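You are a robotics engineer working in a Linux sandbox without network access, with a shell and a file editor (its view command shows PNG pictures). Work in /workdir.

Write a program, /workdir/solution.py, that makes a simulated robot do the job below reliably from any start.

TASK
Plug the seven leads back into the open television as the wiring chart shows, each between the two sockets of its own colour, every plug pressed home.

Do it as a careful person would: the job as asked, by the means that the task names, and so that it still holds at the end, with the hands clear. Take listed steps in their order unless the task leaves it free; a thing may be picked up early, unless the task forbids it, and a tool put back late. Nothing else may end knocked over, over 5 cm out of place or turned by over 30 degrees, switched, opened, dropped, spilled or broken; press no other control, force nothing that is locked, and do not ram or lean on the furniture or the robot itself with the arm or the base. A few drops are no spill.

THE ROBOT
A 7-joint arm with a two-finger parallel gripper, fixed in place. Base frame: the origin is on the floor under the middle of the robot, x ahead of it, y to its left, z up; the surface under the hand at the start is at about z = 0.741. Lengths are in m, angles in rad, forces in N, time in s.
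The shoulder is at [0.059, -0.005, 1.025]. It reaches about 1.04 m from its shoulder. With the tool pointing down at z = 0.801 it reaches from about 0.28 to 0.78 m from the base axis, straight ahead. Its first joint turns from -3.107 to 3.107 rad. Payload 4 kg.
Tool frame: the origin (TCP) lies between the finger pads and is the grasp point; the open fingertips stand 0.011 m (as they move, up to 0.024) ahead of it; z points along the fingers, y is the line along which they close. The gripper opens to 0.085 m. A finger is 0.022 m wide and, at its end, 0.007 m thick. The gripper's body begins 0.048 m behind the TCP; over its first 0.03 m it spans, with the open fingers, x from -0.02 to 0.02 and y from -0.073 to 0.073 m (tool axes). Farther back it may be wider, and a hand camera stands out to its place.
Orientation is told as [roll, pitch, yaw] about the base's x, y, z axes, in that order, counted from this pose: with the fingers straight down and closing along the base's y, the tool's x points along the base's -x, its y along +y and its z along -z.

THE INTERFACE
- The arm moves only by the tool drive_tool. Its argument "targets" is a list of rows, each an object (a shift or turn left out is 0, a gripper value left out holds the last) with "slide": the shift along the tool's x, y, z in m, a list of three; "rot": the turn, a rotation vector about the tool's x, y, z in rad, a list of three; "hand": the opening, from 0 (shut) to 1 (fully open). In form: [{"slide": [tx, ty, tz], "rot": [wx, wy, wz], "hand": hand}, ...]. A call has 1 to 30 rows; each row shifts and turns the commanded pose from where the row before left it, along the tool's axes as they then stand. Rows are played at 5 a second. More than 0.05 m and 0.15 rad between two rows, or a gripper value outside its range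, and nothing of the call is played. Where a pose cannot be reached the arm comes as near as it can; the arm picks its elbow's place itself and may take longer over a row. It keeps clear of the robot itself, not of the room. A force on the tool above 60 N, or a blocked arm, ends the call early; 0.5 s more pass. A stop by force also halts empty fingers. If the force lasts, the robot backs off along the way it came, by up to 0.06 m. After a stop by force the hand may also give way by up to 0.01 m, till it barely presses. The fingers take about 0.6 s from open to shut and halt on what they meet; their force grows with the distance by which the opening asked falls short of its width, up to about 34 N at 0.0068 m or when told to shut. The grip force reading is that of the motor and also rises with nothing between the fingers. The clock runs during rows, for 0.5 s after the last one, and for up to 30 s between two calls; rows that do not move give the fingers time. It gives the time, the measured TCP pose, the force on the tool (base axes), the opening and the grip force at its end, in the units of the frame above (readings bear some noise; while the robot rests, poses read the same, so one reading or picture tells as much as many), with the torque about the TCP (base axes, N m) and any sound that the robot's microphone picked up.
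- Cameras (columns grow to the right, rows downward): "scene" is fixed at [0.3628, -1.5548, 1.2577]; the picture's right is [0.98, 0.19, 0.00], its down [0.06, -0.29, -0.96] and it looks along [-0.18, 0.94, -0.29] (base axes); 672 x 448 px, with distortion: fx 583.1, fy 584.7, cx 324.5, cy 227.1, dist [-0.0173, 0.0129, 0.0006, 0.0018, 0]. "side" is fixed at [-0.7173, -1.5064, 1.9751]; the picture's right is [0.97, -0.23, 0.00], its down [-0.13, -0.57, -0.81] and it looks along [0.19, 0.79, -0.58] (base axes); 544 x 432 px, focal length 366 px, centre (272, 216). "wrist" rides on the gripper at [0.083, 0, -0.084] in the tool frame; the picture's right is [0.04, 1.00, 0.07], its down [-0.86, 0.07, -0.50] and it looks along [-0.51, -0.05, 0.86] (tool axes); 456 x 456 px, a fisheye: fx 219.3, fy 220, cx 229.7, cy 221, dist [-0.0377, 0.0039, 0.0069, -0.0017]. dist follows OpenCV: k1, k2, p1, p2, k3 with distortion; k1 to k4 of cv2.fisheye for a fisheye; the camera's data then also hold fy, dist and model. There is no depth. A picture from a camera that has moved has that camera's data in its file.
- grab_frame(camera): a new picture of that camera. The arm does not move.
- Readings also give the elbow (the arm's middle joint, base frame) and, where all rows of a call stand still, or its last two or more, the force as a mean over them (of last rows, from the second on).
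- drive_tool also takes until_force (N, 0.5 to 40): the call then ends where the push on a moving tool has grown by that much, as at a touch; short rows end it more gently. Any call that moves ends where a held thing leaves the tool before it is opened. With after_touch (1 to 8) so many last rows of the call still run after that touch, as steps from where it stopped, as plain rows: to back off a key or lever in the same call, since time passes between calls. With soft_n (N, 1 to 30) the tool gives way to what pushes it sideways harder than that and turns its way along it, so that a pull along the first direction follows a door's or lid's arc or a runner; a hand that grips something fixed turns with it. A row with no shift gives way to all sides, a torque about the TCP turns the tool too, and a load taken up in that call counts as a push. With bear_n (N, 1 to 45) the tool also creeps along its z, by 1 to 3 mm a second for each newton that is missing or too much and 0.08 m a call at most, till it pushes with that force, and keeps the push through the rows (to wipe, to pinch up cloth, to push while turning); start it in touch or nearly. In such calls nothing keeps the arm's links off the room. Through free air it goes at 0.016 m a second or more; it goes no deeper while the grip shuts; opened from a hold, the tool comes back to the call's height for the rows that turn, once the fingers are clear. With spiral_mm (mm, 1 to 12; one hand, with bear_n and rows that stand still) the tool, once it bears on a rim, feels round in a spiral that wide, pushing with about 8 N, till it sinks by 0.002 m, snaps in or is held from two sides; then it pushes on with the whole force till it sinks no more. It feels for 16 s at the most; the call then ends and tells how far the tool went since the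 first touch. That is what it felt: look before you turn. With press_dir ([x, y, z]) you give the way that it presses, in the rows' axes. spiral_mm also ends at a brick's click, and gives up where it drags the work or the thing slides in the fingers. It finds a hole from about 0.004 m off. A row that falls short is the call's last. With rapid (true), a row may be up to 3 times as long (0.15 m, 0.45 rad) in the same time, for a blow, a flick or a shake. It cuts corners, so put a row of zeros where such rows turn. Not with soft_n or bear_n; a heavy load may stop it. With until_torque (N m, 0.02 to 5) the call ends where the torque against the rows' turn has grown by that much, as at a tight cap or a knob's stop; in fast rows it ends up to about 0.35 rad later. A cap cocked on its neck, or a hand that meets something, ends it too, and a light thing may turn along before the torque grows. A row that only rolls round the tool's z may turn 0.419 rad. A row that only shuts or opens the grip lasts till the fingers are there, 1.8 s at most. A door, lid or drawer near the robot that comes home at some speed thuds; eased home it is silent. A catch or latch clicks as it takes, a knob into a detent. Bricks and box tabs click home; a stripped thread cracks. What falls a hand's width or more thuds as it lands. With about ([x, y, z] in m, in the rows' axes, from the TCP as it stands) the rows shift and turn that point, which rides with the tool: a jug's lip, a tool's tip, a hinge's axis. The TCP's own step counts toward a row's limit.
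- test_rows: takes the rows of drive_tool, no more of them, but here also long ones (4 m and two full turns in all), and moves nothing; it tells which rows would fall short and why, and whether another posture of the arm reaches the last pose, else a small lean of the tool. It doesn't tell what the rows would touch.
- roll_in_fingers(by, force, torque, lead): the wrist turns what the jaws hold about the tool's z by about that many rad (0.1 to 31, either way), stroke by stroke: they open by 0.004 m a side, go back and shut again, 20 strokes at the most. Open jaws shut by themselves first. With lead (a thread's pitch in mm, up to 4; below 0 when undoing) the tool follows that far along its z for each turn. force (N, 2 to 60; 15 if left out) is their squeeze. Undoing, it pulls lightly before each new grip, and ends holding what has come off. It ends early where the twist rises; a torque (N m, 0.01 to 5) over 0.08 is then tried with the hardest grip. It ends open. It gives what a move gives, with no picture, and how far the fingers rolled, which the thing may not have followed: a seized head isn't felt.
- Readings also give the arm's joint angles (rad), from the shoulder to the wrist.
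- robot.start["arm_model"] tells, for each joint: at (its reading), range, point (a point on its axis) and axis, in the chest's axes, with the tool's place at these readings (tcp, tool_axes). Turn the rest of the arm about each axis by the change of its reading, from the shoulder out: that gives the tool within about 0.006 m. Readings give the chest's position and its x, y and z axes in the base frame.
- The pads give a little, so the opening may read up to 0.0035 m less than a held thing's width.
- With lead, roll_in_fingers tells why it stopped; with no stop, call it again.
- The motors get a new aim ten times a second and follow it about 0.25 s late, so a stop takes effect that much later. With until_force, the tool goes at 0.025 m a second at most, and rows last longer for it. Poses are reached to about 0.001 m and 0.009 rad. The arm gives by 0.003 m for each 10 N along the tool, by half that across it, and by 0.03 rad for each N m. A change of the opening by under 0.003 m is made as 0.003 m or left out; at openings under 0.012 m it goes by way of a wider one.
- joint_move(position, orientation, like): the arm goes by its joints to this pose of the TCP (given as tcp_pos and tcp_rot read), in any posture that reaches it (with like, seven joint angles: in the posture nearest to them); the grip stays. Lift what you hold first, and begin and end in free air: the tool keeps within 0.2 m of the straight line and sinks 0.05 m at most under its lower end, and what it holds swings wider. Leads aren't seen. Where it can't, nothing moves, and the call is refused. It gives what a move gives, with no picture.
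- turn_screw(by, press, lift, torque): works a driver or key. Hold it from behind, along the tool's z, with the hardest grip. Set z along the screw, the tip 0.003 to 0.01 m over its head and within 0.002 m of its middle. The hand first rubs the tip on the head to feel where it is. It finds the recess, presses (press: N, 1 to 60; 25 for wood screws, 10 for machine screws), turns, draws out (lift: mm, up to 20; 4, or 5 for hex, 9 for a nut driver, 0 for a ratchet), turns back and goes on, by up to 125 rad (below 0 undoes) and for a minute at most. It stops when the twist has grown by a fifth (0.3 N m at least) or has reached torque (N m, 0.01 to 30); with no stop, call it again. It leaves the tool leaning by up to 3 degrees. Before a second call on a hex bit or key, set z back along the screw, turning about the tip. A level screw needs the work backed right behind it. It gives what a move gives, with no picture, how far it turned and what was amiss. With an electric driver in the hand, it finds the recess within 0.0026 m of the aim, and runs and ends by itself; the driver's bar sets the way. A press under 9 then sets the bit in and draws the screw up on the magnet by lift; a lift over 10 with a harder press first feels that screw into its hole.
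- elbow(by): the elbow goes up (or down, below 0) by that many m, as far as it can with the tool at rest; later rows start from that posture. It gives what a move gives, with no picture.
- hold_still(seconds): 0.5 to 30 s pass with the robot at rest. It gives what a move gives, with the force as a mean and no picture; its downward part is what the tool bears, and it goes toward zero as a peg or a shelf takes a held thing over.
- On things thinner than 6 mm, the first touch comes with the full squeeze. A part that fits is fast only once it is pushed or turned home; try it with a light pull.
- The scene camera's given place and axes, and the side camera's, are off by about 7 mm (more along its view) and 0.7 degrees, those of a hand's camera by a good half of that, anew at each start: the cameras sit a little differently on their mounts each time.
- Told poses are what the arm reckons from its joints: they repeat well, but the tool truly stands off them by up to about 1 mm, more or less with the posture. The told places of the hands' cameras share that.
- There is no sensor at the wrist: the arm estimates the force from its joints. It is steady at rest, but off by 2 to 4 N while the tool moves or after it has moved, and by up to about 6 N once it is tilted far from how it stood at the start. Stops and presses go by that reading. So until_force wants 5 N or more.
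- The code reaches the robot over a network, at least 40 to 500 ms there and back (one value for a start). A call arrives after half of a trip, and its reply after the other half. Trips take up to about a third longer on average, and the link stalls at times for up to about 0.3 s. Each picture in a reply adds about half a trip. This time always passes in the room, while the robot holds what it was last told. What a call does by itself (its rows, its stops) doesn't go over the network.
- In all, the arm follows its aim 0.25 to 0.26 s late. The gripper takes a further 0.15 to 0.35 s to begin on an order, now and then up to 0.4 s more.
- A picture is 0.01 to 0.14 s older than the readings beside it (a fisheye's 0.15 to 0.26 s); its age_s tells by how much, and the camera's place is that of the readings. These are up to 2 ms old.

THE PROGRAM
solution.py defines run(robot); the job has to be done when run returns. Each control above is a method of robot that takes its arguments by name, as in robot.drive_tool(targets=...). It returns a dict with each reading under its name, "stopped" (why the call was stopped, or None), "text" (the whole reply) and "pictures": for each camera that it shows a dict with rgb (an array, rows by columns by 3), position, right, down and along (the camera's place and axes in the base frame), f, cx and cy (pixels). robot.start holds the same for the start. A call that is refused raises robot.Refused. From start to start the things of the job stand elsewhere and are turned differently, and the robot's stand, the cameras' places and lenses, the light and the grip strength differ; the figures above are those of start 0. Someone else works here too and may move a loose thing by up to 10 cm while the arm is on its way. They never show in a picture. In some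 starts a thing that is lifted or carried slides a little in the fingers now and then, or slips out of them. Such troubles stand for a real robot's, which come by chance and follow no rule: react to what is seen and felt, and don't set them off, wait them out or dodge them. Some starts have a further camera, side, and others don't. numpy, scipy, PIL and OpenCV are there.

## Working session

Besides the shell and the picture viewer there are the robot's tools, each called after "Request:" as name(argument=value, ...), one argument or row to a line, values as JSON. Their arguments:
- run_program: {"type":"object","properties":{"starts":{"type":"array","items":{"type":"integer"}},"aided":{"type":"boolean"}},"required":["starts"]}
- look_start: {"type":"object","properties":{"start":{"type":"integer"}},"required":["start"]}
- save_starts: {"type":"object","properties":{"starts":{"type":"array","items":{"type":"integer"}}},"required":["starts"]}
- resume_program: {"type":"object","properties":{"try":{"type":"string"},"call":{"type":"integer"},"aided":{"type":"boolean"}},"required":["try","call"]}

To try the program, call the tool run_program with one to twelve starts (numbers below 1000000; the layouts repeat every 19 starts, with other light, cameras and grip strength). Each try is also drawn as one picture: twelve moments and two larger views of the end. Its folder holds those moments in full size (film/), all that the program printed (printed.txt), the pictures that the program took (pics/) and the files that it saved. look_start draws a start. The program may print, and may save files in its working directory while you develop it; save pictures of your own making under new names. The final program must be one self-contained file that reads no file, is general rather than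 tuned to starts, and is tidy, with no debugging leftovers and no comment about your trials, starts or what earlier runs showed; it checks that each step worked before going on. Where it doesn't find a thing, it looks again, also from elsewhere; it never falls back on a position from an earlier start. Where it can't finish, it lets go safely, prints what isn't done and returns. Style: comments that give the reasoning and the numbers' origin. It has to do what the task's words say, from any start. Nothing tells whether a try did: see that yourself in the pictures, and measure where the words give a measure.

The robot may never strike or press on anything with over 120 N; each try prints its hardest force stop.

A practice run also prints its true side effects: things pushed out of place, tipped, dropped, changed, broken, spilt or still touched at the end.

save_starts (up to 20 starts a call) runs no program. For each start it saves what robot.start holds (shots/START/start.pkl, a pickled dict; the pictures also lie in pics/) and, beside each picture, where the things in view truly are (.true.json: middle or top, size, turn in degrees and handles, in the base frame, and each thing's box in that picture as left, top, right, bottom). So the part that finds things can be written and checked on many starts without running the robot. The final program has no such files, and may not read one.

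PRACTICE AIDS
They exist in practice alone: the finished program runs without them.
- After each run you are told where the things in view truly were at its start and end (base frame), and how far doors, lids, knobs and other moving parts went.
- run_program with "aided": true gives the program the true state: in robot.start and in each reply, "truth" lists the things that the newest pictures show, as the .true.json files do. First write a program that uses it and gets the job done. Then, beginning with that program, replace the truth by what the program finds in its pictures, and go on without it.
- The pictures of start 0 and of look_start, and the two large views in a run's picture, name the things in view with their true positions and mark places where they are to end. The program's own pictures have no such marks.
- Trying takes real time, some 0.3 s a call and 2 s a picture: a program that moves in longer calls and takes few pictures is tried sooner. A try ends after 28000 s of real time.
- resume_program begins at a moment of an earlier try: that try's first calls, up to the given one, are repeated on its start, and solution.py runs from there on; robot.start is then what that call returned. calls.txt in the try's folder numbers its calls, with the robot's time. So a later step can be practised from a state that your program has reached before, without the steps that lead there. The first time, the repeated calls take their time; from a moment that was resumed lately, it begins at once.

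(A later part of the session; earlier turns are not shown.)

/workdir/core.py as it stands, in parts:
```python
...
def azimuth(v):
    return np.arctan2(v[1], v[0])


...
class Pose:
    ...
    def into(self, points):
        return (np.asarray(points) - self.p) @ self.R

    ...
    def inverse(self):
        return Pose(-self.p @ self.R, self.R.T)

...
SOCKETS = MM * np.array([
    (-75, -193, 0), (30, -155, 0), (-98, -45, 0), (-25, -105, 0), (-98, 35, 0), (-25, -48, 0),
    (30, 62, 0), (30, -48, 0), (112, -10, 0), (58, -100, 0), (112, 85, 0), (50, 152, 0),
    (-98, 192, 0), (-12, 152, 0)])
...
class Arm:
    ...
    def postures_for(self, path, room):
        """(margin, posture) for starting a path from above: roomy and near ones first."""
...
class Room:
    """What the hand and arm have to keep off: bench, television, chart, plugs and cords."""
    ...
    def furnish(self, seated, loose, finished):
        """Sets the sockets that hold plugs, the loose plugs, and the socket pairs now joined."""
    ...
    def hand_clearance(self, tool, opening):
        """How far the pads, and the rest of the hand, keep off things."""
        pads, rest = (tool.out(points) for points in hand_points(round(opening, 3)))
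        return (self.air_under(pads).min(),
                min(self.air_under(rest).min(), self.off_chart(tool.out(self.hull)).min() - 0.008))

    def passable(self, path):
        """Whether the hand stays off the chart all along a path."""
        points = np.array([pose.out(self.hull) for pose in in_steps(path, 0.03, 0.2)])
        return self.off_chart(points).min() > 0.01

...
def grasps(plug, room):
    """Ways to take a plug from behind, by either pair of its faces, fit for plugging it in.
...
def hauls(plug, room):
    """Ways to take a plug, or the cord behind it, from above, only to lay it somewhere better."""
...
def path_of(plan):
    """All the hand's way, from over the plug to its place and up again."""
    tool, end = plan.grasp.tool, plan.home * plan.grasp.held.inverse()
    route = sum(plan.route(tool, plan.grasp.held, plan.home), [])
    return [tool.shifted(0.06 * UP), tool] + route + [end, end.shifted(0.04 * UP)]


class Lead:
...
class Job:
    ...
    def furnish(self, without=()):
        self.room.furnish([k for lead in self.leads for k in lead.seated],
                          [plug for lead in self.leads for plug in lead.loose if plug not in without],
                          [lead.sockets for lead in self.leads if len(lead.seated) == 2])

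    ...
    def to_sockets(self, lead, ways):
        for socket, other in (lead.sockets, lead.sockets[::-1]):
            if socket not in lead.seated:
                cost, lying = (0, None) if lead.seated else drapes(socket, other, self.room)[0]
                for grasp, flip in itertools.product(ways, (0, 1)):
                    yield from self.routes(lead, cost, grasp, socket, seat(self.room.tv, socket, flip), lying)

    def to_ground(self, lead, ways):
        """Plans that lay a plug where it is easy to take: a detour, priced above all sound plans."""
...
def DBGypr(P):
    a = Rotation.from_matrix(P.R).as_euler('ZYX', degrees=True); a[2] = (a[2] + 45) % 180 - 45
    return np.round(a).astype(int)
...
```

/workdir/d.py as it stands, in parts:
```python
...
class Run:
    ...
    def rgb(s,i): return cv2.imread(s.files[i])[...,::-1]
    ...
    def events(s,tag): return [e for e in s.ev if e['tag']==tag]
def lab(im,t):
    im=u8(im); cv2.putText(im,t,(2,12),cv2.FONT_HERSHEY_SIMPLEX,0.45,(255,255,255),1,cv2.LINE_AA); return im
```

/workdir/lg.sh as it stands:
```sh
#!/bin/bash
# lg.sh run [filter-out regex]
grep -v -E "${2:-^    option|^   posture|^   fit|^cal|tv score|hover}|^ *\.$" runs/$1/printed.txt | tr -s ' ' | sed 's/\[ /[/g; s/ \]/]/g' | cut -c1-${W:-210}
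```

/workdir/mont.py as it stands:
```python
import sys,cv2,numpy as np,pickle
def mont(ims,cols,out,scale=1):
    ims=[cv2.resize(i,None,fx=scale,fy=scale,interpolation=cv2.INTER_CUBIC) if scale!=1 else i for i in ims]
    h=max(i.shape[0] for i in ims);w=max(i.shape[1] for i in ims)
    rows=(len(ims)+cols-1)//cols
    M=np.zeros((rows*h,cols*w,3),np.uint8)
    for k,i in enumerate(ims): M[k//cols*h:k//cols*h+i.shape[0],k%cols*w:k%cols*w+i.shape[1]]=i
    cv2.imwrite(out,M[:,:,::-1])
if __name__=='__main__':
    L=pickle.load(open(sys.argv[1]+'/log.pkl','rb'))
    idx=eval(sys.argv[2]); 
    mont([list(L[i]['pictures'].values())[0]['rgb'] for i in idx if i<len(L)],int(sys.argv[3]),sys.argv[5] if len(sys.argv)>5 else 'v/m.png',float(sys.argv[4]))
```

```bash
cd /workdir && cat > ls.sh <<'EOF'
#!/bin/bash
# ls.sh run fromcall tocall [exclude]
./lg.sh $1 "${4:-^    option|^   posture|^   fit|^    push|tv shift|^   feel}" | awk -v a=$2 -v b=$3 '/^==/{c=$9} c>=a && c<b' | sed -E 's/array\(//g; s/\]\)/]/g; s/ real [0-9]+ cpu [0-9]+//; s/ ,/,/g' 
EOF
chmod +x ls.sh; W=260 ./ls.sh 011_start0 776 945; echo; W=260 ./ls.sh 011_start5 692 801
```

```text
== brown 0 t 1534.4 pic 127 call 776
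 plan 4.37 plug [-132 288] socket [-98 192] w 18 slant 36 g 2.38 lean [0.6 -0.] lying [-77 391] yaw -3.05 orbit None
 seen brown 3 [[-132.3, 287.9, -34.5], [-132., 287.5, -34.5]] [[171, 0, 0]] ['TRUE-est [-0.2 0.3 -1.1] tilt 90']
 plan 4.36 plug [-132 287] socket [-98 192] w 18 slant 36 g 2.38 lean [0.6 0.] lying [-77 391] yaw -2.98 orbit None
 near 0.02 0.1 [1.37 -1.08 -0.13] [171 0 -1] False [-0.22 0.29 20.27] TRUE-est [1.4 -0.4 -1.] tilt 90
 near 0 0.13 [-0.25 0.06 -0.12] [171 0 -2] False [-0.17 0.16 0.57] TRUE-est [1.2 -0.4 -0.9] tilt 90
 width 0.0179 wanted 0.018 [0.4 -2.4 -0.7]
 held 0.25 [-0.15 0.18 -0.04] [0. 0.34 0.08] 0.0179 TRUE-est [1.2 -0.3 -0.7] tilt 90
 held 0.26 [0.28 0.4 -0.02] [-0. 0.36 0.06] 0.0179 TRUE-est [0.9 -0.1 -1.4] tilt 1
 level 0.0981 [0.4 -1.9 8.1]
 pushed [-0.01 -0.27 -7.31] True [-0.4 -0.9 -3.]
 withdrew True [-0.9 -0.3 -1.2]
== brown 1 t 1656.2 pic 135 call 825
 seen brown 3 [[-77.1, 390.9, -31.5], [-132.9, 349.4, -30.]] [[62, 2, 134]] ['TRUE-est [-0.3 -0.6 0.1] tilt 88']
 plan 11.87 plug [-133 349] GROUND [-77 391] w 21 slant -88 g -1.5 lean [-0. -0.] lying None yaw 0.39 orbit -0.32
 near 0.02 0.2 [-0.14 -0.39 -0.21] [62 0 134] False [-0.31 1.06 19.66] TRUE-est [0.1 -0.6 -0.] tilt 88
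 near 0 0.21 [-0. -0.17 -0.13] [63 -2 -45] False [-0.26 -0.55 0.46] TRUE-est [0.2 -0.6 -0.] tilt 88
 width 0.0137 wanted 0.0211 [-3.7 0.5 7.8]
 withdrew True [-1.5 1.1 -1.]
== brown 1 t 1718.2 pic 141 call 856
 seen brown 3 [[-77.1, 390.9, -27.6], [-99., 341.1, -31.2]] [[52, 1, 91]] ['TRUE-est [-0.1 -1.3 0.6] tilt 88']
 plan 12.98 plug [-99 341] GROUND [-98 392] w 12 slant -89 g -1.5 lean [-0. -0.] lying None yaw 0.66 orbit -0.0068
 near 0.02 0.13 [-0.29 -0.18 -0.19] [52 -1 91] False [0.02 0.4 19.55] TRUE-est [0.2 -1.3 0.6] tilt 88
 near 0 0.16 [0.1 -0.3 -0.19] [53 -1 91] False [0.11 -0.32 -0.45] TRUE-est [0.4 -1. 0.4] tilt 88
 width 0.0122 wanted 0.0122 [-1.5 -1.2 0.4]
 withdrew True [-1. -0.2 -0.6]
== brown 1 t 1778.5 pic 147 call 885
 seen brown 3 [[-98., 392., -29.2], [-107.5, 346.2, -29.1]] [[62, 7, 103]] ['TRUE-est [0. -1. -0.] tilt 81']
 plan 14.11 plug [-108 346] GROUND [-77 391] w 16 slant -83 g -1.5 lean [-0. -0.] lying None yaw 0.38 orbit -0.17
 near 0.02 0.2 [-0.16 -0.2 -0.2] [62 9 102] False [-0.62 1.14 20.12] TRUE-est [0.3 -0.6 -0.2] tilt 81
 near 0 0.24 [0.42 0.01 -0.21] [62 9 102] False [0.04 -0.66 -0.28] TRUE-est [0. -0.5 -0.5] tilt 81
 width 0.0122 wanted 0.0158 [-0.6 0.3 0.]
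 withdrew True [-0.9 -0.7 -1.7]
== brown 1 t 1842.2 pic 153 call 916
 seen brown 3 [[-77.1, 390.9, -27.2], [-94.9, 343.1, -29.7]] [[59, 9, 92]] ['TRUE-est [-0.3 -1.3 -0.3] tilt 79']
 plan 13.6 plug [-95 343] GROUND [-56 388] w 12 slant -81 g -1.5 lean [-0. -0.] lying None yaw 0.33 orbit -0.19
 near 0.02 0.18 [-0.27 -0.43 -0.16] [58 10 90] False [0.12 -0.05 19.87] TRUE-est [0.2 -1. -0.5] tilt 79
 near 0 0.18 [0.23 -0.05 -0.12] [59 11 89] False [-0.1 -0.32 0.27] TRUE-est [0.1 -0.8 -0.7] tilt 79
 width 0.0122 wanted 0.0125 [1.2 -0.3 1.5]
 withdrew True [0. 0.3 0.5]

== brown 0 t 1335.0 pic 111 call 692
 plan 6.41 plug [176 224] socket [-98 192] w 18 slant -57 g 4.23 lean [0.8 0.] lying [-77 391] yaw 0.17 orbit None
 seen brown 3 [[175.6, 223.9, -34.5], [175.2, 224.9, -34.5]] [[-9, 0, 0]] ['TRUE-est [0.4 -0.9 1.2] tilt 90']
 plan 6.4 plug [175 225] socket [-98 192] w 18 slant -57 g 4.23 lean [0.8 0.] lying [-77 391] yaw 0.16 orbit None
 near 0.02 0.16 [2.22 -0.34 -0.13] [-8 0 0] False [0.04 0.25 20.16] TRUE-est [-1.8 -1.2 1.3] tilt 90
 near 0 0.16 [0.25 -0.25 -0.01] [-9 -1 0] False [-0.01 -0.45 -0.44] TRUE-est [-2.1 -1. 1.3] tilt 90
 width 0.0182 wanted 0.018 [0.4 1.2 0.8]
 held 0.4 [-0.76 0.33 0.03] [0. 1.46 0.01] 0.0182 TRUE-est [-1.7 -0.1 1.5] tilt 90
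 held 0.26 [1.22 0.05 0.08] [0.02 -1.92 -0.01] 0.0182 TRUE-est [-2.3 -0.2 1.] tilt 4
 level 1.25 [-0.3 2.3 4.6]
 pushed [-1.5 0.22 -7.64] True [-1.7 3.3 3.9]
 withdrew True [-0.6 0.9 0.6]
== brown 1 t 1450.7 pic 119 call 740
 seen brown 3 [[-77.1, 390.9, -31.5], [-160.5, 350.1, -31.5]] [[76, 21, 0]] ['TRUE-est [0.6 0.4 0.8] tilt 69']
 plan 5.54 plug [-160 350] socket [-12 152] w 18 slant -45 g 2.28 lean [-0.7 -0.] lying None yaw -4.48 orbit -2.42
 withdrew True [0.4 0.4 -1.]
brown lead: the arm did not get over its plug
== brown 1 t 1484.9 pic 123 call 757
 seen brown 3 [[-160.5, 350.1, -31.5]] [] []
brown lead: its plug is not where it was expected
== brown 1 t 1501.8 pic 127 call 769
brown lead: its plug is not to be seen
```

```bash
cd /workdir && cat > t14.py <<'EOF'
from d import *
# t14.py run "[(start,pic),...]" cols scale
R={}; ims=[]
for s,i in eval(sys.argv[2]):
    if s not in R: R[s]=Run(f'{sys.argv[1]}_start{s}')
    ims.append(lab(255*(R[s].rgb(i)/255)**0.8,f'{s}:{i}'))
mont(ims,int(sys.argv[3]),'v/m.png',float(sys.argv[4]))
EOF
python3 t14.py 011 "[(0,136),(0,140),(0,142),(5,120),(5,124),(5,127),(6,148),(6,152),(6,154)]" 3 0.95
```

```text
(no output)
```

View /workdir/v/m.png

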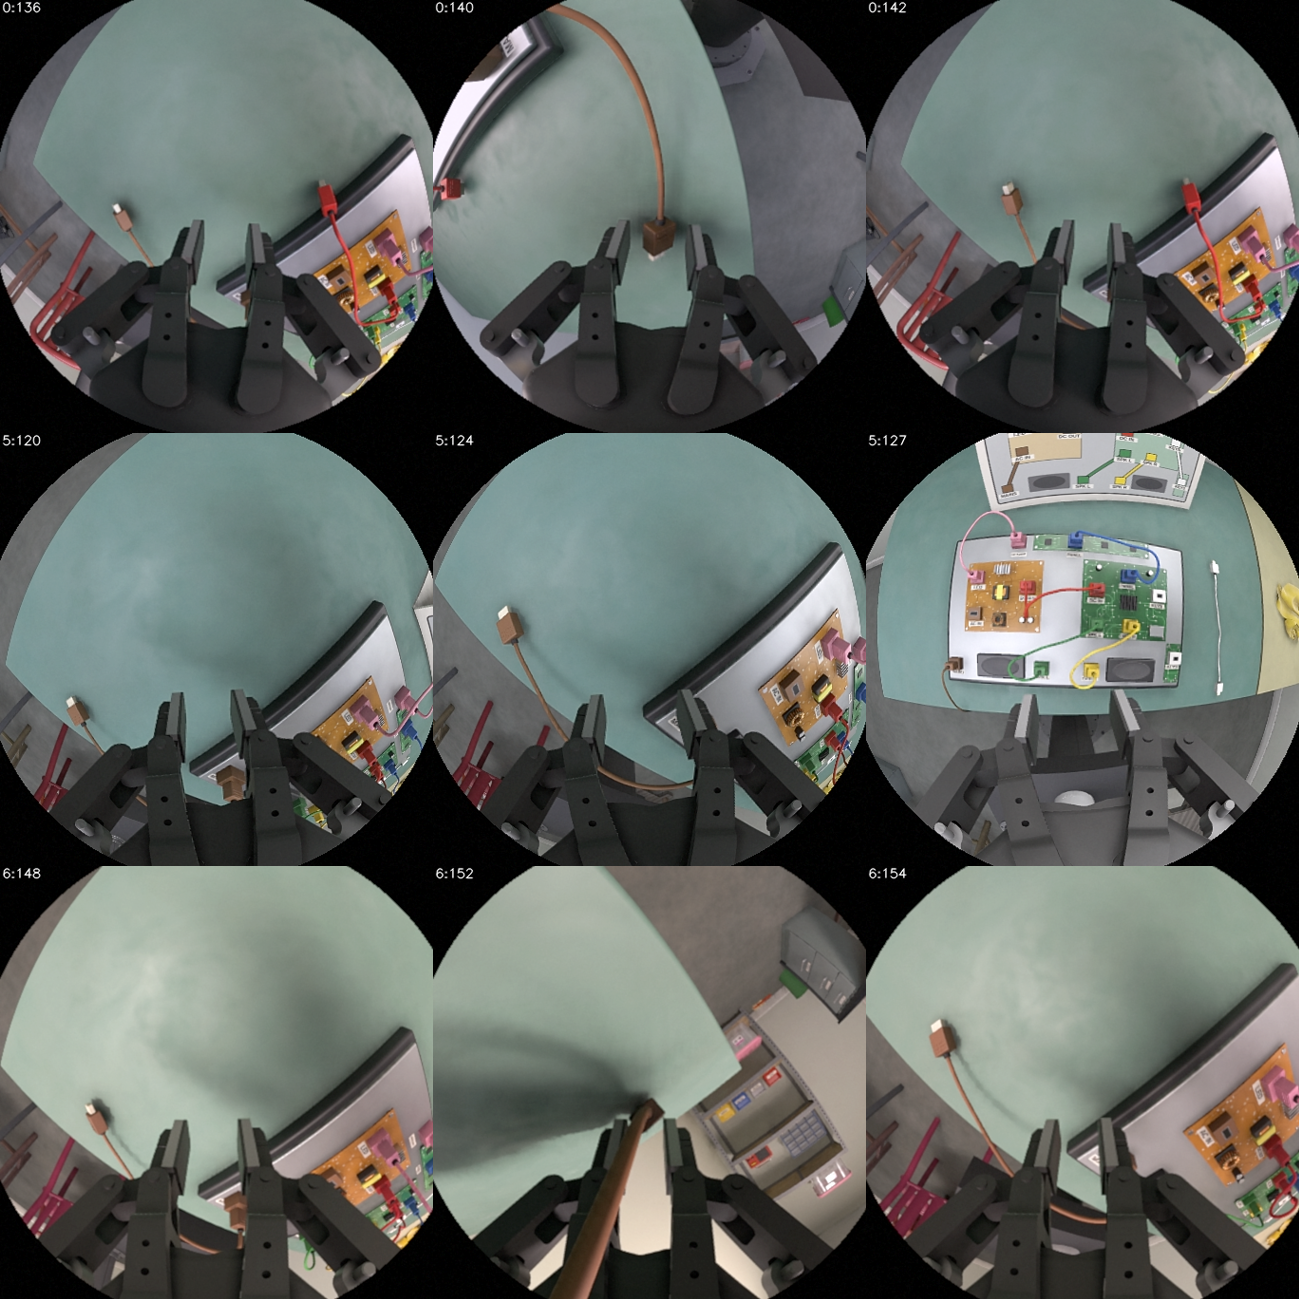

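```bash
cd /workdir && cat > t15.py <<'EOF'
from d import *
rows=[]
for s in eval(sys.argv[2]):
    try: r=Run(f'{sys.argv[1]}_start{s}')
    except Exception: continue
    first=None; pend=None
    for e in r.ev:
        if e['tag']=='plan':
            if pend is not None:
                ph=e['held']; pend[1]+=' -> %s w%d s%d'%('S' if e['socket'] is not None else 'G',e['width']*1e3,np.degrees(np.arctan2(ph.R[0,0],ph.R[2,0]))); pend=None
            plan=e
        if e['tag']=='press' and plan['lying'] is not None: first=plan
        if e['tag']=='inspect' and first is not None and first['socket'] in e['seated']:
            k=first['socket']; end=first['home']*first['held'].inverse(); ph=first['held']
            want=r.tv.into(first['lying'].p)-SOCKETS[k]
            txt='%d %s s%d lean%+.1f want %4d'%(s,(SOCKETS[k][:2]*1e3).astype(int),np.degrees(np.arctan2(ph.R[0,0],ph.R[2,0])),(-end.R[:,2]@r.tv.R)[0],np.degrees(azimuth(want)))
            for q in e['found']:
                d=r.tv.into(q.p)-SOCKETS[k]; txt+=' got az %4d r %d z %d ypr %s'%(np.degrees(azimuth(d)),np.hypot(*d[:2])*1e3,d[2]*1e3,DBGypr(r.tv.inverse()*q))
            pend=[e['name'],txt]; rows.append(pend); first=None
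for n,t in sorted(rows): print(n,' '.join(t.split()))
EOF
python3 t15.py 011 "range(7)"
```

```text
blue 0 [ 58 -100] s27 lean+0.5 want -95 got az -106 r 187 z -28 ypr [-87 23 4] -> S w18 s21
blue 2 [ 58 -100] s33 lean-0.0 want -91 got az -63 r 158 z -29 ypr [-98 27 -3] -> S w18 s-44
blue 3 [ 58 -100] s-51 lean-0.8 want -101 got az -89 r 171 z -29 ypr [-126 10 -34] -> S w18 s-50
blue 4 [ 58 -100] s18 lean+0.3 want -90 got az -96 r 185 z -28 ypr [-74 30 8] -> S w18 s18
blue 5 [ 58 -100] s27 lean+0.5 want -89 got az -94 r 184 z -29 ypr [-73 21 6] -> S w18 s21
blue 6 [ 58 -100] s26 lean+0.5 want -89 got az -102 r 179 z -31 ypr [-68 14 -2] -> S w18 s33
brown 0 [-98 192] s36 lean+0.6 want 84 got az 102 r 161 z -29 ypr [ 62 2 134] -> G w21 s-88
brown 1 [-98 192] s48 lean+0.7 want 83 got az 97 r 157 z -32 ypr [57 19 1] -> S w18 s-45
brown 2 [-98 192] s26 lean+0.5 want 83 got az 104 r 126 z -31 ypr [ 2 -1 79] -> G w15 s-90
brown 3 [-98 192] s39 lean+0.6 want 84 got az 103 r 159 z -29 ypr [ 63 16 -15] -> G w20 s-74
brown 5 [-98 192] s-57 lean+0.8 want 84 got az 111 r 169 z -31 ypr [76 21 0] -> S w18 s-45
brown 6 [-98 192] s36 lean+0.6 want 84 got az 101 r 160 z -30 ypr [ 61 4 -38] -> S w12 s-45
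green 0 [-25 -48] s26 lean+0.5 want -89 got az -96 r 194 z -29 ypr [-78 30 4] -> S w18 s44
green 1 [-25 -48] s36 lean+0.6 want -90 got az -108 r 198 z -28 ypr [-83 35 -2] -> S w18 s-45
green 2 [-25 -48] s21 lean+0.4 want -90 got az -90 r 195 z -30 ypr [-64 27 -3] -> S w18 s-51
green 3 [-25 -48] s26 lean+0.5 want -89 got az -93 r 194 z -30 ypr [-77 27 4] -> S w18 s-45
green 4 [-25 -48] s18 lean+0.3 want -90 got az -97 r 202 z -30 ypr [-83 27 -4] -> S w18 s-45
green 5 [-25 -48] s27 lean+0.5 want -90 got az -107 r 200 z -29 ypr [-82 33 -1] -> S w18 s42
green 6 [-25 -48] s26 lean+0.5 want -84 got az -92 r 191 z -30 ypr [-68 21 -5] -> S w18 s-59
pink 0 [ 50 152] s27 lean+0.5 want 89 got az 109 r 160 z -30 ypr [71 14 -9] -> S w18 s24
pink 1 [ 50 152] s18 lean+0.3 want 89 got az 110 r 151 z -31 ypr [64 2 90] -> S w12 s48
pink 2 [112 85] s44 lean+0.0 want 89 got az 110 r 156 z -28 ypr [43 25 92] -> S w18 s-57
pink 3 [ 50 152] s26 lean+0.5 want 90 got az 108 r 160 z -30 ypr [72 18 -2] -> S w18 s21
pink 4 [ 50 152] s26 lean+0.5 want 90 got az 110 r 160 z -34 ypr [ 72 16 -17] -> S w18 s24
pink 5 [112 85] s26 lean-0.5 want 90 got az 76 r 161 z -26 ypr [106 16 70] -> S w12 s-57
pink 6 [112 85] s24 lean+0.4 want 90 got az 110 r 170 z -31 ypr [78 26 0] -> S w18 s26
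red 0 [30 62] s27 lean+0.5 want 90 got az 93 r 188 z -28 ypr [ 73 18 -11] -> S w18 s39
red 1 [30 62] s18 lean-0.3 want 95 got az 89 r 173 z -29 ypr [151 19 90] -> S w18 s26
red 2 [30 62] s33 lean+0.5 want 89 got az 95 r 190 z -29 ypr [77 21 -2] -> S w18 s32
red 3 [30 62] s26 lean+0.5 want 83 got az 90 r 183 z -27 ypr [ 63 20 102] -> S w12 s48
red 4 [30 62] s26 lean+0.5 want 84 got az 90 r 189 z -33 ypr [66 27 7] -> S w18 s45
red 5 [30 62] s36 lean+0.6 want 89 got az 102 r 190 z -29 ypr [83 26 5] -> S w18 s36
red 6 [30 62] s36 lean+0.6 want 89 got az 92 r 187 z -31 ypr [66 23 0] -> G w18 s-66
white 0 [ 30 -155] s27 lean+0.5 want -89 got az -104 r 177 z -32 ypr [-64 6 1] -> S w18 s33
white 1 [ 30 -155] s26 lean-0.5 want -89 got az -81 r 167 z -31 ypr [-118 0 90] -> S w12 s39
white 2 [ 30 -155] s26 lean+0.5 want -91 got az -112 r 177 z -29 ypr [-72 3 59] -> S w12 s38
white 3 [ 30 -155] s26 lean+0.5 want -89 got az -103 r 176 z -33 ypr [-63 12 1] -> S w18 s26
white 4 [ 30 -155] s26 lean+0.5 want -90 got az -99 r 175 z -28 ypr [-60 1 63] -> S w12 s38
white 5 [ 30 -155] s27 lean+0.5 want -90 got az -99 r 179 z -34 ypr [-61 7 0] -> S w18 s33
white 6 [ 30 -155] s26 lean+0.5 want -89 got az -95 r 170 z -30 ypr [-60 0 90] -> S w12 s38
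yellow 0 [ -25 -105] s26 lean+0.5 want -89 got az -105 r 165 z -28 ypr [-65 18 22] -> S w18 s-45
yellow 1 [ -25 -105] s-44 lean-0.7 want -89 got az -70 r 163 z -27 ypr [-116 13 120] -> S w12 s-54
yellow 2 [ -25 -105] s39 lean-0.6 want -91 got az -77 r 170 z -31 ypr [-109 15 -2] -> S w18 s-44
yellow 3 [ -25 -105] s17 lean+0.3 want -90 got az -99 r 168 z -27 ypr [-62 25 35] -> S w18 s-44
yellow 4 [ -25 -105] s26 lean-0.5 want -89 got az -80 r 174 z -32 ypr [-112 11 -1] -> S w18 s-47
yellow 5 [ -25 -105] s32 lean+0.5 want -89 got az -103 r 170 z -29 ypr [-66 26 14] -> S w18 s21
yellow 6 [-98 -45] s-48 lean+0.7 want -84 got az -95 r 188 z -28 ypr [-78 30 12] -> S w18 s26
```

```bash
cd /workdir && X='^    option|^   posture|^   fit|^    push|tv shift|^   feel|level|near 0.02'; grep -h -E "carry stop|refused|withdrew False|width now" runs/011_start*/printed.txt | cut -c1-250; grep -h "tv shift" runs/011_start*/printed.txt | tr -d '[]' | awk '{if ($3=="None" || $3*$3+$4*$4>1 || $6*$6>1e-5) print}' | head; W=200 ./ls.sh 011_start2 1002 1186 "$X"; W=200 ./ls.sh 011_start4 807 886 "$X"
```

```text
   width now 0.0194
   width now 0.0129
   refused [ 0.93  0.4   0.77  1.7   2.84 -1.17 -2.09]
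   refused [ 1.19  0.57  1.26  1.7   2.57 -1.29 -1.82]
   withdrew False [ 0.5 -2.3 -0.3]
   withdrew False [-0.7 -1.6 -3.9]
   withdrew False [ 0.9  0.  -0.3]
   width now 0.0132
   carry stop stopped in row 5: the held thing left the tool; the commanded pose is now the measured one [ 0.2  0.4 -0.4] 0.0 [-0.26  0.84 -0.57  1.86 -0.46  0.49 -0.46]
   refused [-1.29 -0.65 -1.46  1.97  2.47 -1.32  0.37]
   withdrew False [-3.8  0.2 -2.9]
   refused [-0.73  0.13 -0.9   1.91  0.12  1.15 -0.14]
   refused [-0.66  0.12 -0.82  1.91  0.1   1.15 -0.12]
   withdrew False [-1.2 -0.9 -6.7]
   withdrew False [-0.2 -0.4 -0.8]
   carry stop stopped in row 9: the force on the tool changed by as much as was asked; the commanded pose now lies on the row's line, as far along as the tool got [-1.5  1.2 -5.1] 0.0178 [-0.51  0.77 -0.91  1.76 -1.77 -0.94  1.41]
   width now 0.0132
   refused [-1.41  0.72 -1.87  1.97 -2.46 -1.46  2.26]
   tv shift  3.17 -0.8   0.   0.0005
   tv shift -2.31  0.5   0.   -0.0005
   tv shift  0.93 -0.58  0.   0.0007
   tv shift -1.98 -1.15  0.   -0.0082
   tv shift -0.52  1.3   0.   -0.0016
   tv shift -0.56  1.28  0.   -0.0005
   tv shift -0.1   1.46  0.   -0.0005
   tv shift -0.73 -0.77  0.   -0.0016
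   tv shift -0.88 -0.78  0.   0.0003
   tv shift -0.69 -0.79  0.   -0.0006
== pink 0 t 2125.1 pic 134 call 1002
 plan 8.89 plug [101 304] socket [50 152] w 12 slant 42 g 6.83 lean [0. 0.7] lying [50 352] yaw -0.56 orbit None
 seen pink 3 [[100.8, 304.1, -29.3], [100.3, 303.3, -29.2]] [[111, 5, 46]] ['TRUE-est [0.6 -0.2 -0.3] tilt 85']
 seen brown 3 [[121.4, 259.3, -34.5], [119.9, 256.5, -34.5]] [[11, 0, 0]] ['TRUE-est [-0.3 0.9 -0.4] tilt 90']
 plan 8.68 plug [100 303] socket [50 152] w 12 slant -54 g 6.5 lean [0. 0.8] lying [50 352] yaw -0.55 orbit None
 near 0 0.56 [0.31 2.03 0.15] [111 3 43] False [0.26 0.06 -0.1] TRUE-est [0.3 -2.2 -1.4] tilt 82
 near 0 0.61 [-1.04 1.17 0.17] [116 1 32] False [-0.18 0.12 0.7] TRUE-est [-1.5 -1.9 -1.] tilt 81
 width 0.0132 wanted 0.012 [2.2 -0.1 1.6]
 width now 0.0132
 held 0.67 [3.13 0.05 -0.39] [-0.09 0.14 0.85] 0.0132 TRUE-est [-3.8 -3.7 1.7] tilt 88
 carry stop stopped in row 5: the held thing left the tool; the commanded pose is now the measured one [0.2 0.4 -0.4] 0.0 [-0.26 0.84 -0.57 1.86 -0.46 0.49 -0.46]
 withdrew True [0.3 -0.3 -1.9]
pink lead: the lead was held back or lost on the way
== pink 0 t 2251.3 pic 152 call 1070
 seen pink 3 [[104.8, 301.6, -28.8], [104.5, 301.1, -28.8]] [[109, 7, 50]] ['TRUE-est [0.4 -0.5 -0.2] tilt 83']
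 seen brown 3 [[119.9, 256.5, -34.5]] [] []
 plan 7.29 plug [104 301] socket [112 85] w 12 slant 45 g 5.41 lean [0. 0.7] lying [112 285] yaw -0.54 orbit None
 near 0 0.46 [1.98 3.84 -0.09] [107 6 54] False [-0.42 0.21 0.19] TRUE-est [1.9 -1.4 -2.] tilt 81
 near 0 0.47 [1.37 4.55 -0.05] [101 9 54] False [0.3 0.23 -0.11] TRUE-est [0.5 0.4 -2.6] tilt 78
 near 0 0.42 [0.06 2.31 -0.08] [104 8 51] False [0.13 -0.03 -0.21] TRUE-est [0.1 -0. -0.2] tilt 78
 width 0.0128 wanted 0.012 [0.7 0. 1.8]
 held 0.58 [0.66 -0.02 1.31] [-0.09 -0.2 0.85] 0.0128 TRUE-est [1. -1.7 0.3] tilt 91
 held 0.7 [-0.34 -0.07 1.19] [-0.07 0.29 0.7] 0.0124 TRUE-est [1.6 -2.7 0.2] tilt 8
 pushed [-0.52 1.26 -8.41] True [0.1 0.4 4.]
 withdrew True [-1.7 0.3 -0.2]
== pink 1 t 2423.2 pic 171 call 1162
 seen pink 3 [[112., 285., -31.5], [56.7, 232.1, -28.]] [[43, 25, 92]] ['TRUE-est [0.8 0.3 -0.1] tilt 64']
 plan none
pink lead: there is no way to take its plug
== pink 1 t 2441.1 pic 175 call 1174
 seen pink 3 [[56.7, 232.1, -28.], [56.1, 232.7, -28.]] [[43, 25, 94]] ['TRUE-est [0.9 0.3 0.8] tilt 64']
 plan none
pink lead: there is no way to take its plug
== brown 0 t 1621.0 pic 118 call 807
 plan 4.66 plug [200 136] socket [-98 192] w 18 slant 45 g 3.01 lean [0.7 0.] lying [-77 391] yaw 0.59 orbit None
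 seen brown 3 [[200., 135.5, -34.5], [201., 134.6, -34.5]] [[-31, 0, 0]] ['TRUE-est [-0.3 0.3 -3.] tilt 90']
 plan 4.65 plug [201 135] socket [-98 192] w 18 slant 45 g 3.01 lean [0.7 0.] lying [-77 391] yaw 0.55 orbit None
 near 0 0.11 [-0.11 -0.23 -0.11] [-31 1 -4] False [0.46 0.28 0.07] TRUE-est [1.5 0.8 -2.7] tilt 90
 width 0.0178 wanted 0.018 [-3. 1. 0.1]
 held 0.25 [0.03 -0.67 0.01] [0.02 0.23 0.15] 0.0178 TRUE-est [0.8 1.3 -2.7] tilt 90
 carry stop stopped in row 9: the force on the tool changed by as much as was asked; the commanded pose now lies on the row's line, as far along as the tool got [-1.5 1.2 -5.1] 0.0178 [-0.51 0.77 -0.9
 plan 16.08 plug [201 135] GROUND [160 300] w 18 slant 44 g 3.01 lean [-0.7 0.] lying [-88 300] yaw 0.54 orbit None
 withdrew True [-0.1 -1.1 -2.2]
brown lead: the lead was held back or lost on the way
== brown 0 t 1711.2 pic 126 call 846
 plan none
brown lead: there is no way to take its plug
== brown 0 t 1782.6 pic 137 call 885
 plan none
brown lead: there is no way to take its plug
```

```bash
cd /workdir && grep -H "tv shift" runs/011_start*/printed.txt | tr -d '[]' | awk '{if ($4=="None" || $4*$4+$5*$5>1 || $7*$7>1e-5) print substr($1,10,6)}' | uniq -c;  python3 t14.py 011 "[(4,118),(4,120),(4,126),(4,171),(2,172),(1,55),(1,85),(6,100),(0,60)]" 3 0.95; python3 - <<'EOF'
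from d import *
for s in range(7):
    r=Run(f'011_start{s}')
    for i,c in enumerate(r.L['calls']):
        if len(c)>2 and c[2].get('stopped') and 'as much as was asked' not in c[2]['stopped']: print(s,i,c[0],c[1],c[2]['stopped'][:90],(r.tv.into(c[2]['tcp_pos'])*1e3).round(),c[2]['tcp_rot'])
        if len(c)>2 and c[2].get('heard') and 'snap' not in str(c[2]['heard']): print(s,i,c[2]['heard'])
EOF
```

```text
      2 start1
     12 start2
      2 start4
2 546 drive_tool {'targets': 1} stopped in row 1: the force on the tool passed its limit at 60 N (the readings are from af [  45. -101.   25.] [0.0, -0.647, 0.274]
2 1065 drive_tool {'targets': 26, 'until_force': 15} stopped in row 5: the held thing left the tool; the commanded pose is now the measured one [ 81. 253.  44.] [-0.497, -0.41, 2.505]
2 1685 pop
3 1102 thud
4 840 drive_tool {'targets': 30, 'until_force': 15} stopped in row 7: the held thing left the tool; the commanded pose is now the measured one [144. 170. 195.] [-0.054, 0.332, 2.468]
4 983 drive_tool {'targets': 2} stopped in row 1: the held thing left the tool; the commanded pose is now the measured one [  -8. -311.   -6.] [0.501, 0.812, 2.522]
```

View /workdir/v/m.png

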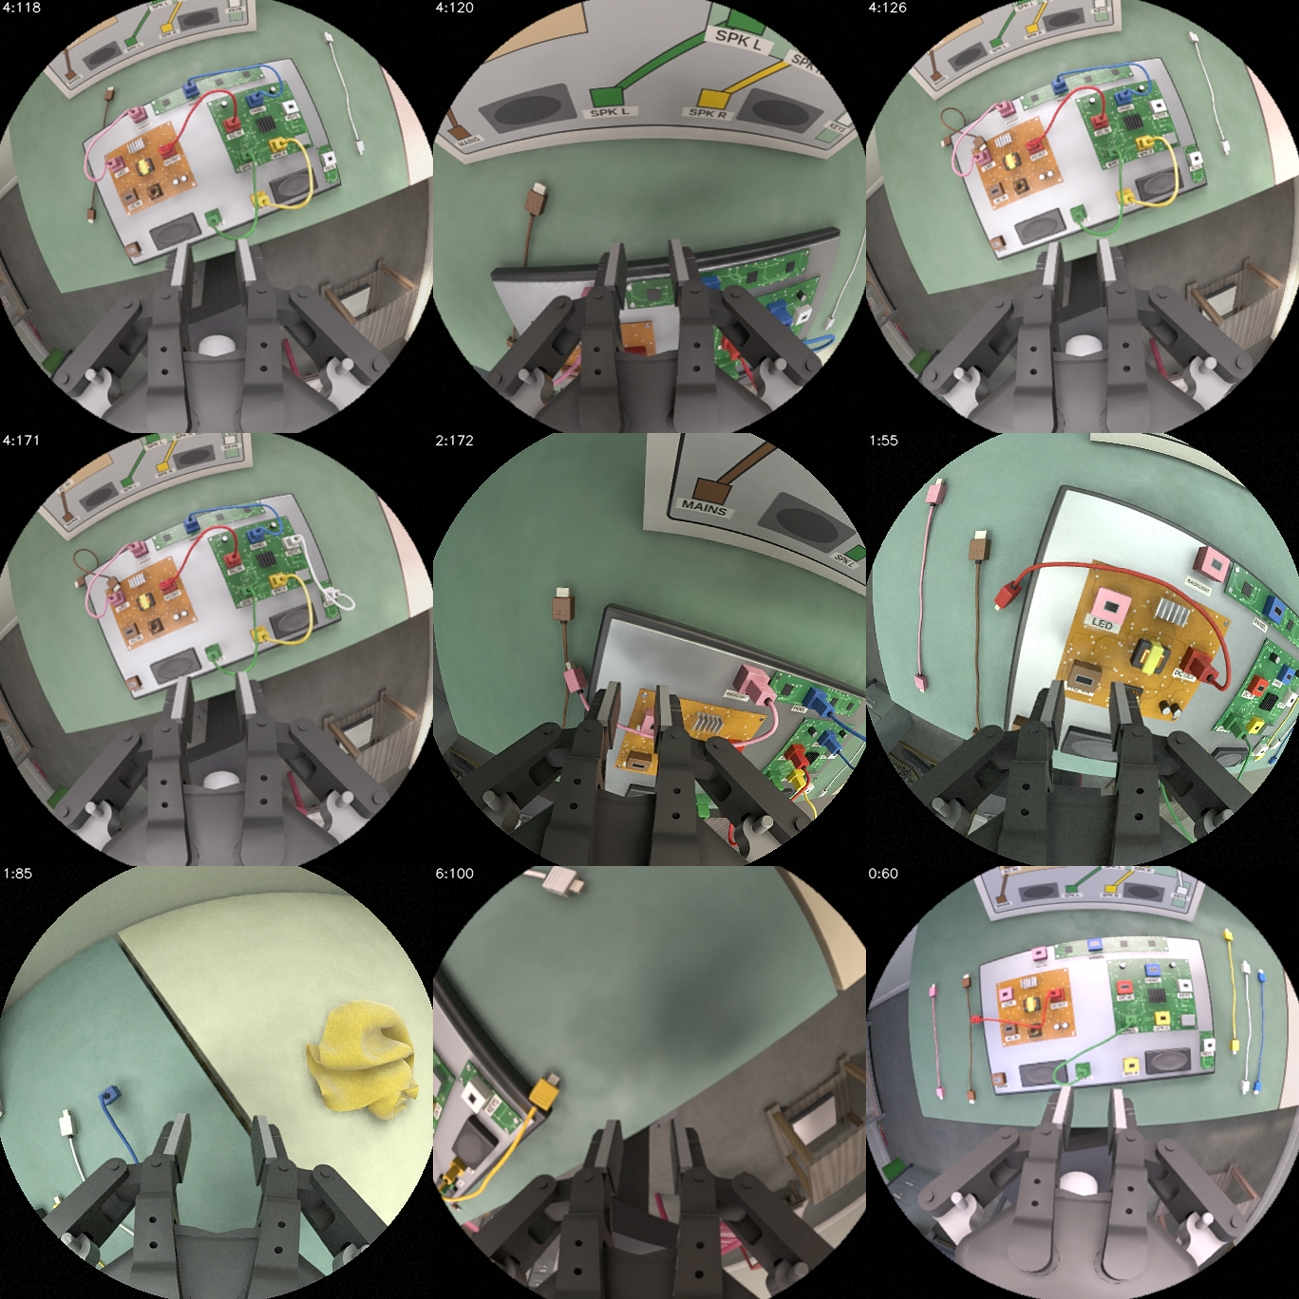

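```bash
cd /workdir && cat >> d.py <<'EOF'
class FakeRobot:
    Refused=Exception
    def __init__(s,start): s.start=start
def job_at(r,pic):
    """Job state as of a picture number, from the events."""
    job=Job(FakeRobot(r.L['start'])); job.arm.mount=r.mount; job.room=Room(r.tv,r.chart)
    job.arm.state=dict(r.L['start'],**r.L['pics'][pic]['state'])
    job.leads=[Lead(n,list(p),None) for n,(p,_) in r.wiring.items()]; L={l.name:l for l in job.leads}
    for e in r.ev:
        if e['pic']>pic: break
        if e['tag']=='press': sock=e['socket']
        if e['tag']=='pushed' and e['snapped']:
            l=[l for l in job.leads if sock in l.sockets][0]; l.seated=list(set(l.seated+[sock])); l.loose=[]
        if e['tag']=='inspect': L[e['name']].seated=list(e['seated']); L[e['name']].loose=list(e['found'])
        if e['tag']=='state':
            job.room.tv=e['tv']
            for n,(se,lo,mi) in e['leads'].items(): L[n].seated,L[n].loose,L[n].misses=list(se),list(lo),mi
    return job,L
def why(job,lead):
    firm,rough=[],[]
    for plug in lead.loose:
        job.furnish([plug]); firm+=grasps(plug,job.room); rough+=hauls(plug,job.room)
        print(' plug',plug.p,(job.room.tv.into(plug.p)*1e3).round(),DBGypr(job.room.tv.inverse()*plug))
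    job.furnish(lead.loose); room=job.room
    print(' firm',[(round(g.cost,1),round(g.width*1e3),round(np.degrees(np.arctan2(g.held.R[0,0],g.held.R[2,0])))) for g in firm],'rough',[(round(g.cost,1),round(g.width*1e3)) for g in rough])
    for tag,plans in (('S',job.to_sockets(lead,firm)),('G',job.to_ground(lead,rough))):
        c=collections.Counter()
        for p in plans:
            path=path_of(p)
            if room.hand_clearance(path[-2],p.grasp.width+0.01)[1]<0.003: c['endclear']+=1
            elif not room.passable(path): c['chart']+=1
            elif not job.arm.postures_for(path[:2],room): c['reach grasp']+=1
            elif max([-1]+[m for m,_ in job.arm.postures_for(path,room)])<=0.03: c['arm']+=1
            else: c['ok']+=1
        print(' ',tag,dict(c))
EOF
cat > t16.py <<'EOF'
from d import *
for s,pic,n in eval(sys.argv[2]):
    r=Run(f'{sys.argv[1]}_start{s}'); job,L=job_at(r,pic); print(s,pic,n); why(job,L[n])
EOF
export OMP_NUM_THREADS=1 OPENBLAS_NUM_THREADS=1; python3 t16.py 011 "[(2,174,'pink'),(1,57,'red'),(6,102,'yellow'),(6,22,'green'),(1,208,'blue')]" | sed 's/np.float64//g'; X='^    option|^   fit|^    push|tv shift|^   feel|level|near 0.02';  W=180 ./ls.sh 011_start1 507 677 "$X" | tail -n +9
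```

```text
2 174 pink
 plug [0.4827 0.2071 0.7438] [ 57. 232. -28.] [43 25 92]
 firm [] rough []
  S {}
  G {}
1 57 red
 plug [0.605  0.0084 0.7558] [ 30. 236. -30.] [151  19  90]
 firm [] rough []
  S {}
  G {}
6 102 yellow
 plug [ 0.2585 -0.3039  0.7476] [-117. -233.  -28.] [-78  30  12]
 firm [((3.0), 18, 30), ((5.0), 18, -48)] rough []
  S {'reach grasp': 8, 'arm': 4, 'endclear': 4}
  G {}
6 22 green
 plug [ 0.3389 -0.3268  0.7447] [ -34. -239.  -31.] [-68  21  -5]
 firm [] rough []
  S {}
  G {}
1 208 blue
 plug [ 0.571  -0.6691  0.7546] [ 156. -431.  -30.] [76 -1 50]
 firm [((5.7), 12, 42), ((6.1), 12, -45)] rough [(1.7, 4), (1.7, 4)]
  S {'reach grasp': 10, 'endclear': 6}
  G {'arm': 20}
 held 0.45 [-0.23 0.64 0.07] [0.01 -0.87 0.06] 0.018 TRUE-est [-0.4 -0.5 -2.2] tilt 24
 held 0.47 [0.17 0.57 -0.01] [0.01 0.57 -0.02] 0.018 TRUE-est [-1. -0.3 -1.3] tilt 1
 plan 14.15 plug [145 -384] GROUND [200 -390] w 18 slant 16 g 0.37 lean [-0.6 0.] lying [-48 -390] yaw -0.007 orbit None
 withdrew True [1.4 -1.6 0.1]
blue lead: its plug did not snap in
== blue 0 t 1164.1 pic 80 call 589
 plan 3.73 plug [200 -390] socket [58 -100] w 18 slant 18 g 0.37 lean [0.3 -0.] lying [58 -300] yaw -3.13 orbit None
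 seen blue 3 [[200., -390., -20.8], [199., -391.3, -22.1]] [[9, 74, 4]] ['TRUE-est [0.4 0.8 -0.6] tilt 16']
 seen white 3 [[195.1, -326.3, -34.5], [200.7, -322.2, -34.5]] [[-14, 0, 0]] ['TRUE-est [0.8 -0.6 0.3] tilt 90']
 plan 5.99 plug [199 -391] socket [58 -100] w 12 slant 18 g 0.37 lean [0. 0.3] lying [58 -300] yaw -0.044 orbit None
 posture -0.01 8
 withdrew True [1.5 -0.9 -0.1]
blue lead: the arm did not get over its plug
== blue 0 t 1204.4 pic 84 call 608
 posture 0.14 28
 plan 6.18 plug [199 -391] socket [58 -100] w 18 slant -45 g 2.28 lean [-0.7 -0.] lying [58 -300] yaw -0.0803 orbit None
 seen blue 3 [[199., -391.3, -22.1], [199.1, -392.2, -21.4]] [[8, 74, 3]] ['TRUE-est [1.1 0.1 0.4] tilt 16']
 plan 5.36 plug [199 -392] socket [58 -100] w 12 slant 18 g 0.37 lean [0. 0.3] lying [58 -300] yaw -0.048 orbit None
 posture -0.0022 9
 near 0 0.83 [-1.67 3.79 -0.03] [-10 77 -6] False [-1.54 1.98 -0.44] TRUE-est [11.9 9.2 22.8] tilt 75
 withdrew False [0.5 -2.3 -0.3]
blue lead: its plug went out of sight
== blue 0 t 1255.3 pic 90 call 637
 posture -0.0351 36
 plan 6.87 plug [199 -392] socket [58 -100] w 18 slant 18 g 0.37 lean [-0.3 0.] lying [58 -300] yaw -0.0911 orbit None
 seen blue 3 [[199.1, -392.2, -21.4], [226., -371.7, -27.]] [[25, 36, 4]] ['TRUE-est [1.1 0.5 -0.1] tilt 53']
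 plan 17.41 plug [226 -372] GROUND [160 -390] w 4 slant -36 g -0.1 lean [-0.4 0.5] lying [-88 -390] yaw -0.44 orbit None
 posture -0.0503 35
 near 0 0.18 [-1.34 -1.98 -0.] [10 35 0] False [0.33 -0.01 -0.45] TRUE-est [1.7 2.3 0.3] tilt 53
 near 0 0.2 [0.9 -1.36 0.02] [27 32 5] False [0.74 0.06 -0.15] TRUE-est [1.7 2.3 -0.2] tilt 53
 near 0 0.18 [0.32 -0.83 -0.02] [19 31 3] False [-0.55 0.37 0.75] TRUE-est [-3. 2.1 -1.9] tilt 52
 width 0.0024 wanted 0.004 [1.4 -1.3 0.3]
 withdrew True [1.9 -0.9 -0.9]
```

```bash
cd /workdir && cat > t17.py <<'EOF'
from d import *
np.set_printoptions(precision=2)
for s,a,b in eval(sys.argv[2]):
    r=Run(f'{sys.argv[1]}_start{s}'); print('#',s)
    for i in range(a,b):
        c=r.L['calls'][i]
        if c[0]=='grab_frame': continue
        if len(c)<3: print(i,c[0],'REFUSED'); continue
        o=c[2]; print(i,c[0][:5],c[1].get('targets',''),c[1].get('until_force',''),(r.tv.into(o['tcp_pos'])*1e3).round(1),np.array(o['tcp_rot']),o['ft_force'],o['grip_width'],np.array(o['joint angles']) if len(sys.argv)>3 else '',(o['stopped'] or '')[:30],o.get('heard') or '')
EOF
python3 t17.py 011 "[(5,751,757),(1,601,608)]" j | tr -s ' '; python3 t17.py 011 "[(3,1098,1104),(2,538,548),(2,1678,1687)]" | tr -s ' '; grep -n -i -E "refus" runs/011_start*/calls.txt | head -3; sed -n '753,754p' runs/011_start5/calls.txt | cut -c1-400
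```

```text
# 5
752 drive 2 [-177.2 430.1 37.7] [ 0. 0.02 -2.45] [-0.2, 1.0, 0.8] 0.034 [ 0.86 0.76 -0.17 1.57 0.17 0.81 -0.4 ] 
753 drive 2 [-177.3 430.1 37.7] [ 0. 0.02 -2.45] [-0.1, 1.1, 0.8] 0.0439 [ 0.86 0.76 -0.17 1.57 0.17 0.81 -0.4 ] 
754 drive 2 8 [-177.7 430.6 78.1] [ 0. 0.02 -2.45] [-0.9, 2.1, -1.4] 0.0439 [ 0.85 0.7 -0.18 1.53 0.15 0.91 -0.39] 
755 drive 3 10 [-177. 429.6 135.4] [-0.01 0.02 -2.45] [0.4, 0.4, -1.0] 0.0439 [ 0.84 0.62 -0.19 1.47 0.13 1.04 -0.37] 
756 drive 2 [-177.3 429.5 194.3] [-0. 0.02 -2.45] [0.0, 0.7, -0.3] 0.0439 [ 0.84 0.56 -0.2 1.37 0.12 1.2 -0.36] 
# 1
601 drive 2 [ 220.1 -283.7 48.9] [-0.1 0.7 2.31] [0.7, -2.2, 0.6] 0.0281 [-0.88 1.04 -0.3 1.16 0.6 0.3 -0.5 ] 
602 drive 4 [ 219.2 -283.9 196.5] [-0.1 0.69 2.31] [1.8, -0.6, -0.3] 0.0281 [-0.94 0.89 -0.48 1. 0.55 0.64 -0.37] 
603 joint [ 193.7 -385.2 206. ] [ 0.6 -0.38 -1.89] [1.4, -1.0, 0.4] 0.0281 [-0.47 1.2 1.51 0.84 1.52 -1.17 -0.4 ] 
604 drive 2 [ 193.7 -385.2 206.1] [ 0.6 -0.38 -1.89] [1.3, -1.0, 0.5] 0.0381 [-0.47 1.2 1.51 0.84 1.52 -1.17 -0.4 ] 
605 drive 2 8 [ 193.5 -385.3 246.7] [ 0.6 -0.38 -1.89] [1.6, -0.8, -0.1] 0.0381 [-0.51 1.16 1.53 0.74 1.57 -1.22 -0.47] 
606 drive 1 10 [ 193.4 -385.4 246.4] [ 0.6 -0.38 -1.89] [1.5, -0.9, -0.1] 0.0381 [-0.51 1.16 1.52 0.74 1.57 -1.22 -0.47] 
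607 drive 1 [ 193.5 -385.1 246.3] [ 0.61 -0.38 -1.88] [1.0, -1.6, -1.6] 0.0381 [-0.51 1.15 1.52 0.76 1.56 -1.22 -0.45] 
# 3
1098 drive 1 [-80.2 35.3 29. ] [-0.01 -0.61 -2.86] [-0.4, -3.0, -1.3] 0.018 
1099 drive 2 [-79.2 35.2 30.1] [-0.01 -0.61 -2.86] [-0.7, -2.3, 0.2] 0.0281 
1100 drive 2 8 [-79.8 35.1 60. ] [-0.01 -0.61 -2.86] [-1.3, -1.0, -3.6] 0.0276 stopped in row 2: the force on 
1101 drive 5 10 [-80. 35.6 69.1] [-0.01 -0.54 -2.86] [-1.2, -0.9, -6.7] 0.0276 stopped in row 2: the force on 
1102 drive 4 [-79.6 35.7 195.1] [ 0.01 0. -2.86] [-2.6, -0.4, -0.7] 0.0281 thud
1103 drive 3 [-81.6 15.6 232.6] [ 0. 0.3 -3.07] [-0.5, -1.3, -1.0] 0.0281 
# 2
538 drive 1 [ 42.5 -100.8 34.2] [ 0. -0.63 0.27] [-9.0, -0.5, 19.8] 0.0181 
539 drive 1 [ 42.5 -100.7 33.6] [ 0. -0.63 0.27] [-9.3, -1.1, 21.4] 0.0181 
540 drive 1 [ 42.9 -100.8 33.3] [ 0. -0.64 0.27] [-8.4, -0.9, 25.1] 0.0181 
541 drive 1 [ 43.2 -100.7 33. ] [ 0. -0.64 0.27] [-9.8, -1.2, 27.1] 0.0181 
542 drive 1 [ 44. -101. 32.7] [ 0. -0.64 0.27] [-10.5, -1.0, 29.8] 0.0181 
543 drive 1 [ 44.3 -101.1 32.3] [ 0. -0.65 0.27] [-10.8, -0.4, 33.2] 0.0181 
544 drive 1 [ 44.5 -101.1 31.9] [ 0. -0.65 0.27] [-11.7, -0.1, 34.7] 0.0181 
545 drive 1 [ 44.5 -101.1 31.6] [ 0. -0.66 0.27] [-12.5, 0.8, 38.3] 0.0181 
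546 drive 1 [ 44.6 -100.9 25.4] [ 0. -0.65 0.27] [-2.3, -1.3, 1.3] 0.0181 stopped in row 1: the force on 
547 drive 1 [ 44.6 -100.9 25.4] [ 0. -0.65 0.27] [-2.8, -1.0, 1.8] 0.0181 
# 2
1678 drive 1 [-13.2 166.5 32.9] [0. 0.74 1.84] [-6.1, 0.0, 18.0] 0.012 
1679 drive 1 [-13.2 166.5 32.7] [0. 0.75 1.84] [-6.7, -0.1, 21.8] 0.012 
1680 drive 1 [-13.1 166.8 28.8] [0. 0.75 1.84] [-7.1, -0.5, 19.0] 0.012 snap
1681 drive 1 [-13.3 166.5 29. ] [-0. 0.74 1.84] [-2.3, -2.9, -1.9] 0.012 
1682 drive 2 [-13.4 166.5 29.1] [-0.01 0.73 1.84] [-3.9, -1.1, 2.5] 0.0221 
1683 drive 2 8 [-13.6 167.3 48.9] [0. 0.73 1.84] [-3.6, -0.2, -0.3] 0.0221 stopped in row 2: the force on 
1684 drive 6 10 [-14.2 166.5 52.5] [0. 0.68 1.84] [-3.8, 0.2, -2.9] 0.0216 stopped in row 2: the force on 
1685 drive 5 [-14.7 166.6 193.8] [-0. -0.01 1.84] [0.8, -0.1, -0.5] 0.0221 pop
1686 drive 13 [-81.2 28.4 233.4] [0. 0.3 3.07] [-1.4, 0.3, 0.0] 0.0221 
753 1476.5 s drive_tool
754 1478.0 s drive_tool
```

```bash
cd /workdir && python3 - <<'EOF'
from d import *
for s in range(7):
    r=Run(f'011_start{s}'); C=r.L['calls']
    for e in r.events('pushed'):
        if e['snapped']:
            for i in range(e['call'],e['call']+4):
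                if len(C[i])>2 and C[i][2]['stopped']: print(s,e['pic'],i,C[i][2]['ft_force'])
EOF
python3 t14.py 011 "[(3,186),(3,187),(2,279),(2,280),(3,29),(0,247),(2,236),(4,155),(6,34)]" 3 0.95
```

```text
1 161 1114 [-0.7, -1.6, -3.9]
2 125 917 [0.9, 0.0, -0.3]
2 279 1683 [-3.6, -0.2, -0.3]
2 279 1684 [-3.8, 0.2, -2.9]
3 194 1100 [-1.3, -1.0, -3.6]
3 194 1101 [-1.2, -0.9, -6.7]
4 101 676 [-0.2, -0.4, -0.8]
```

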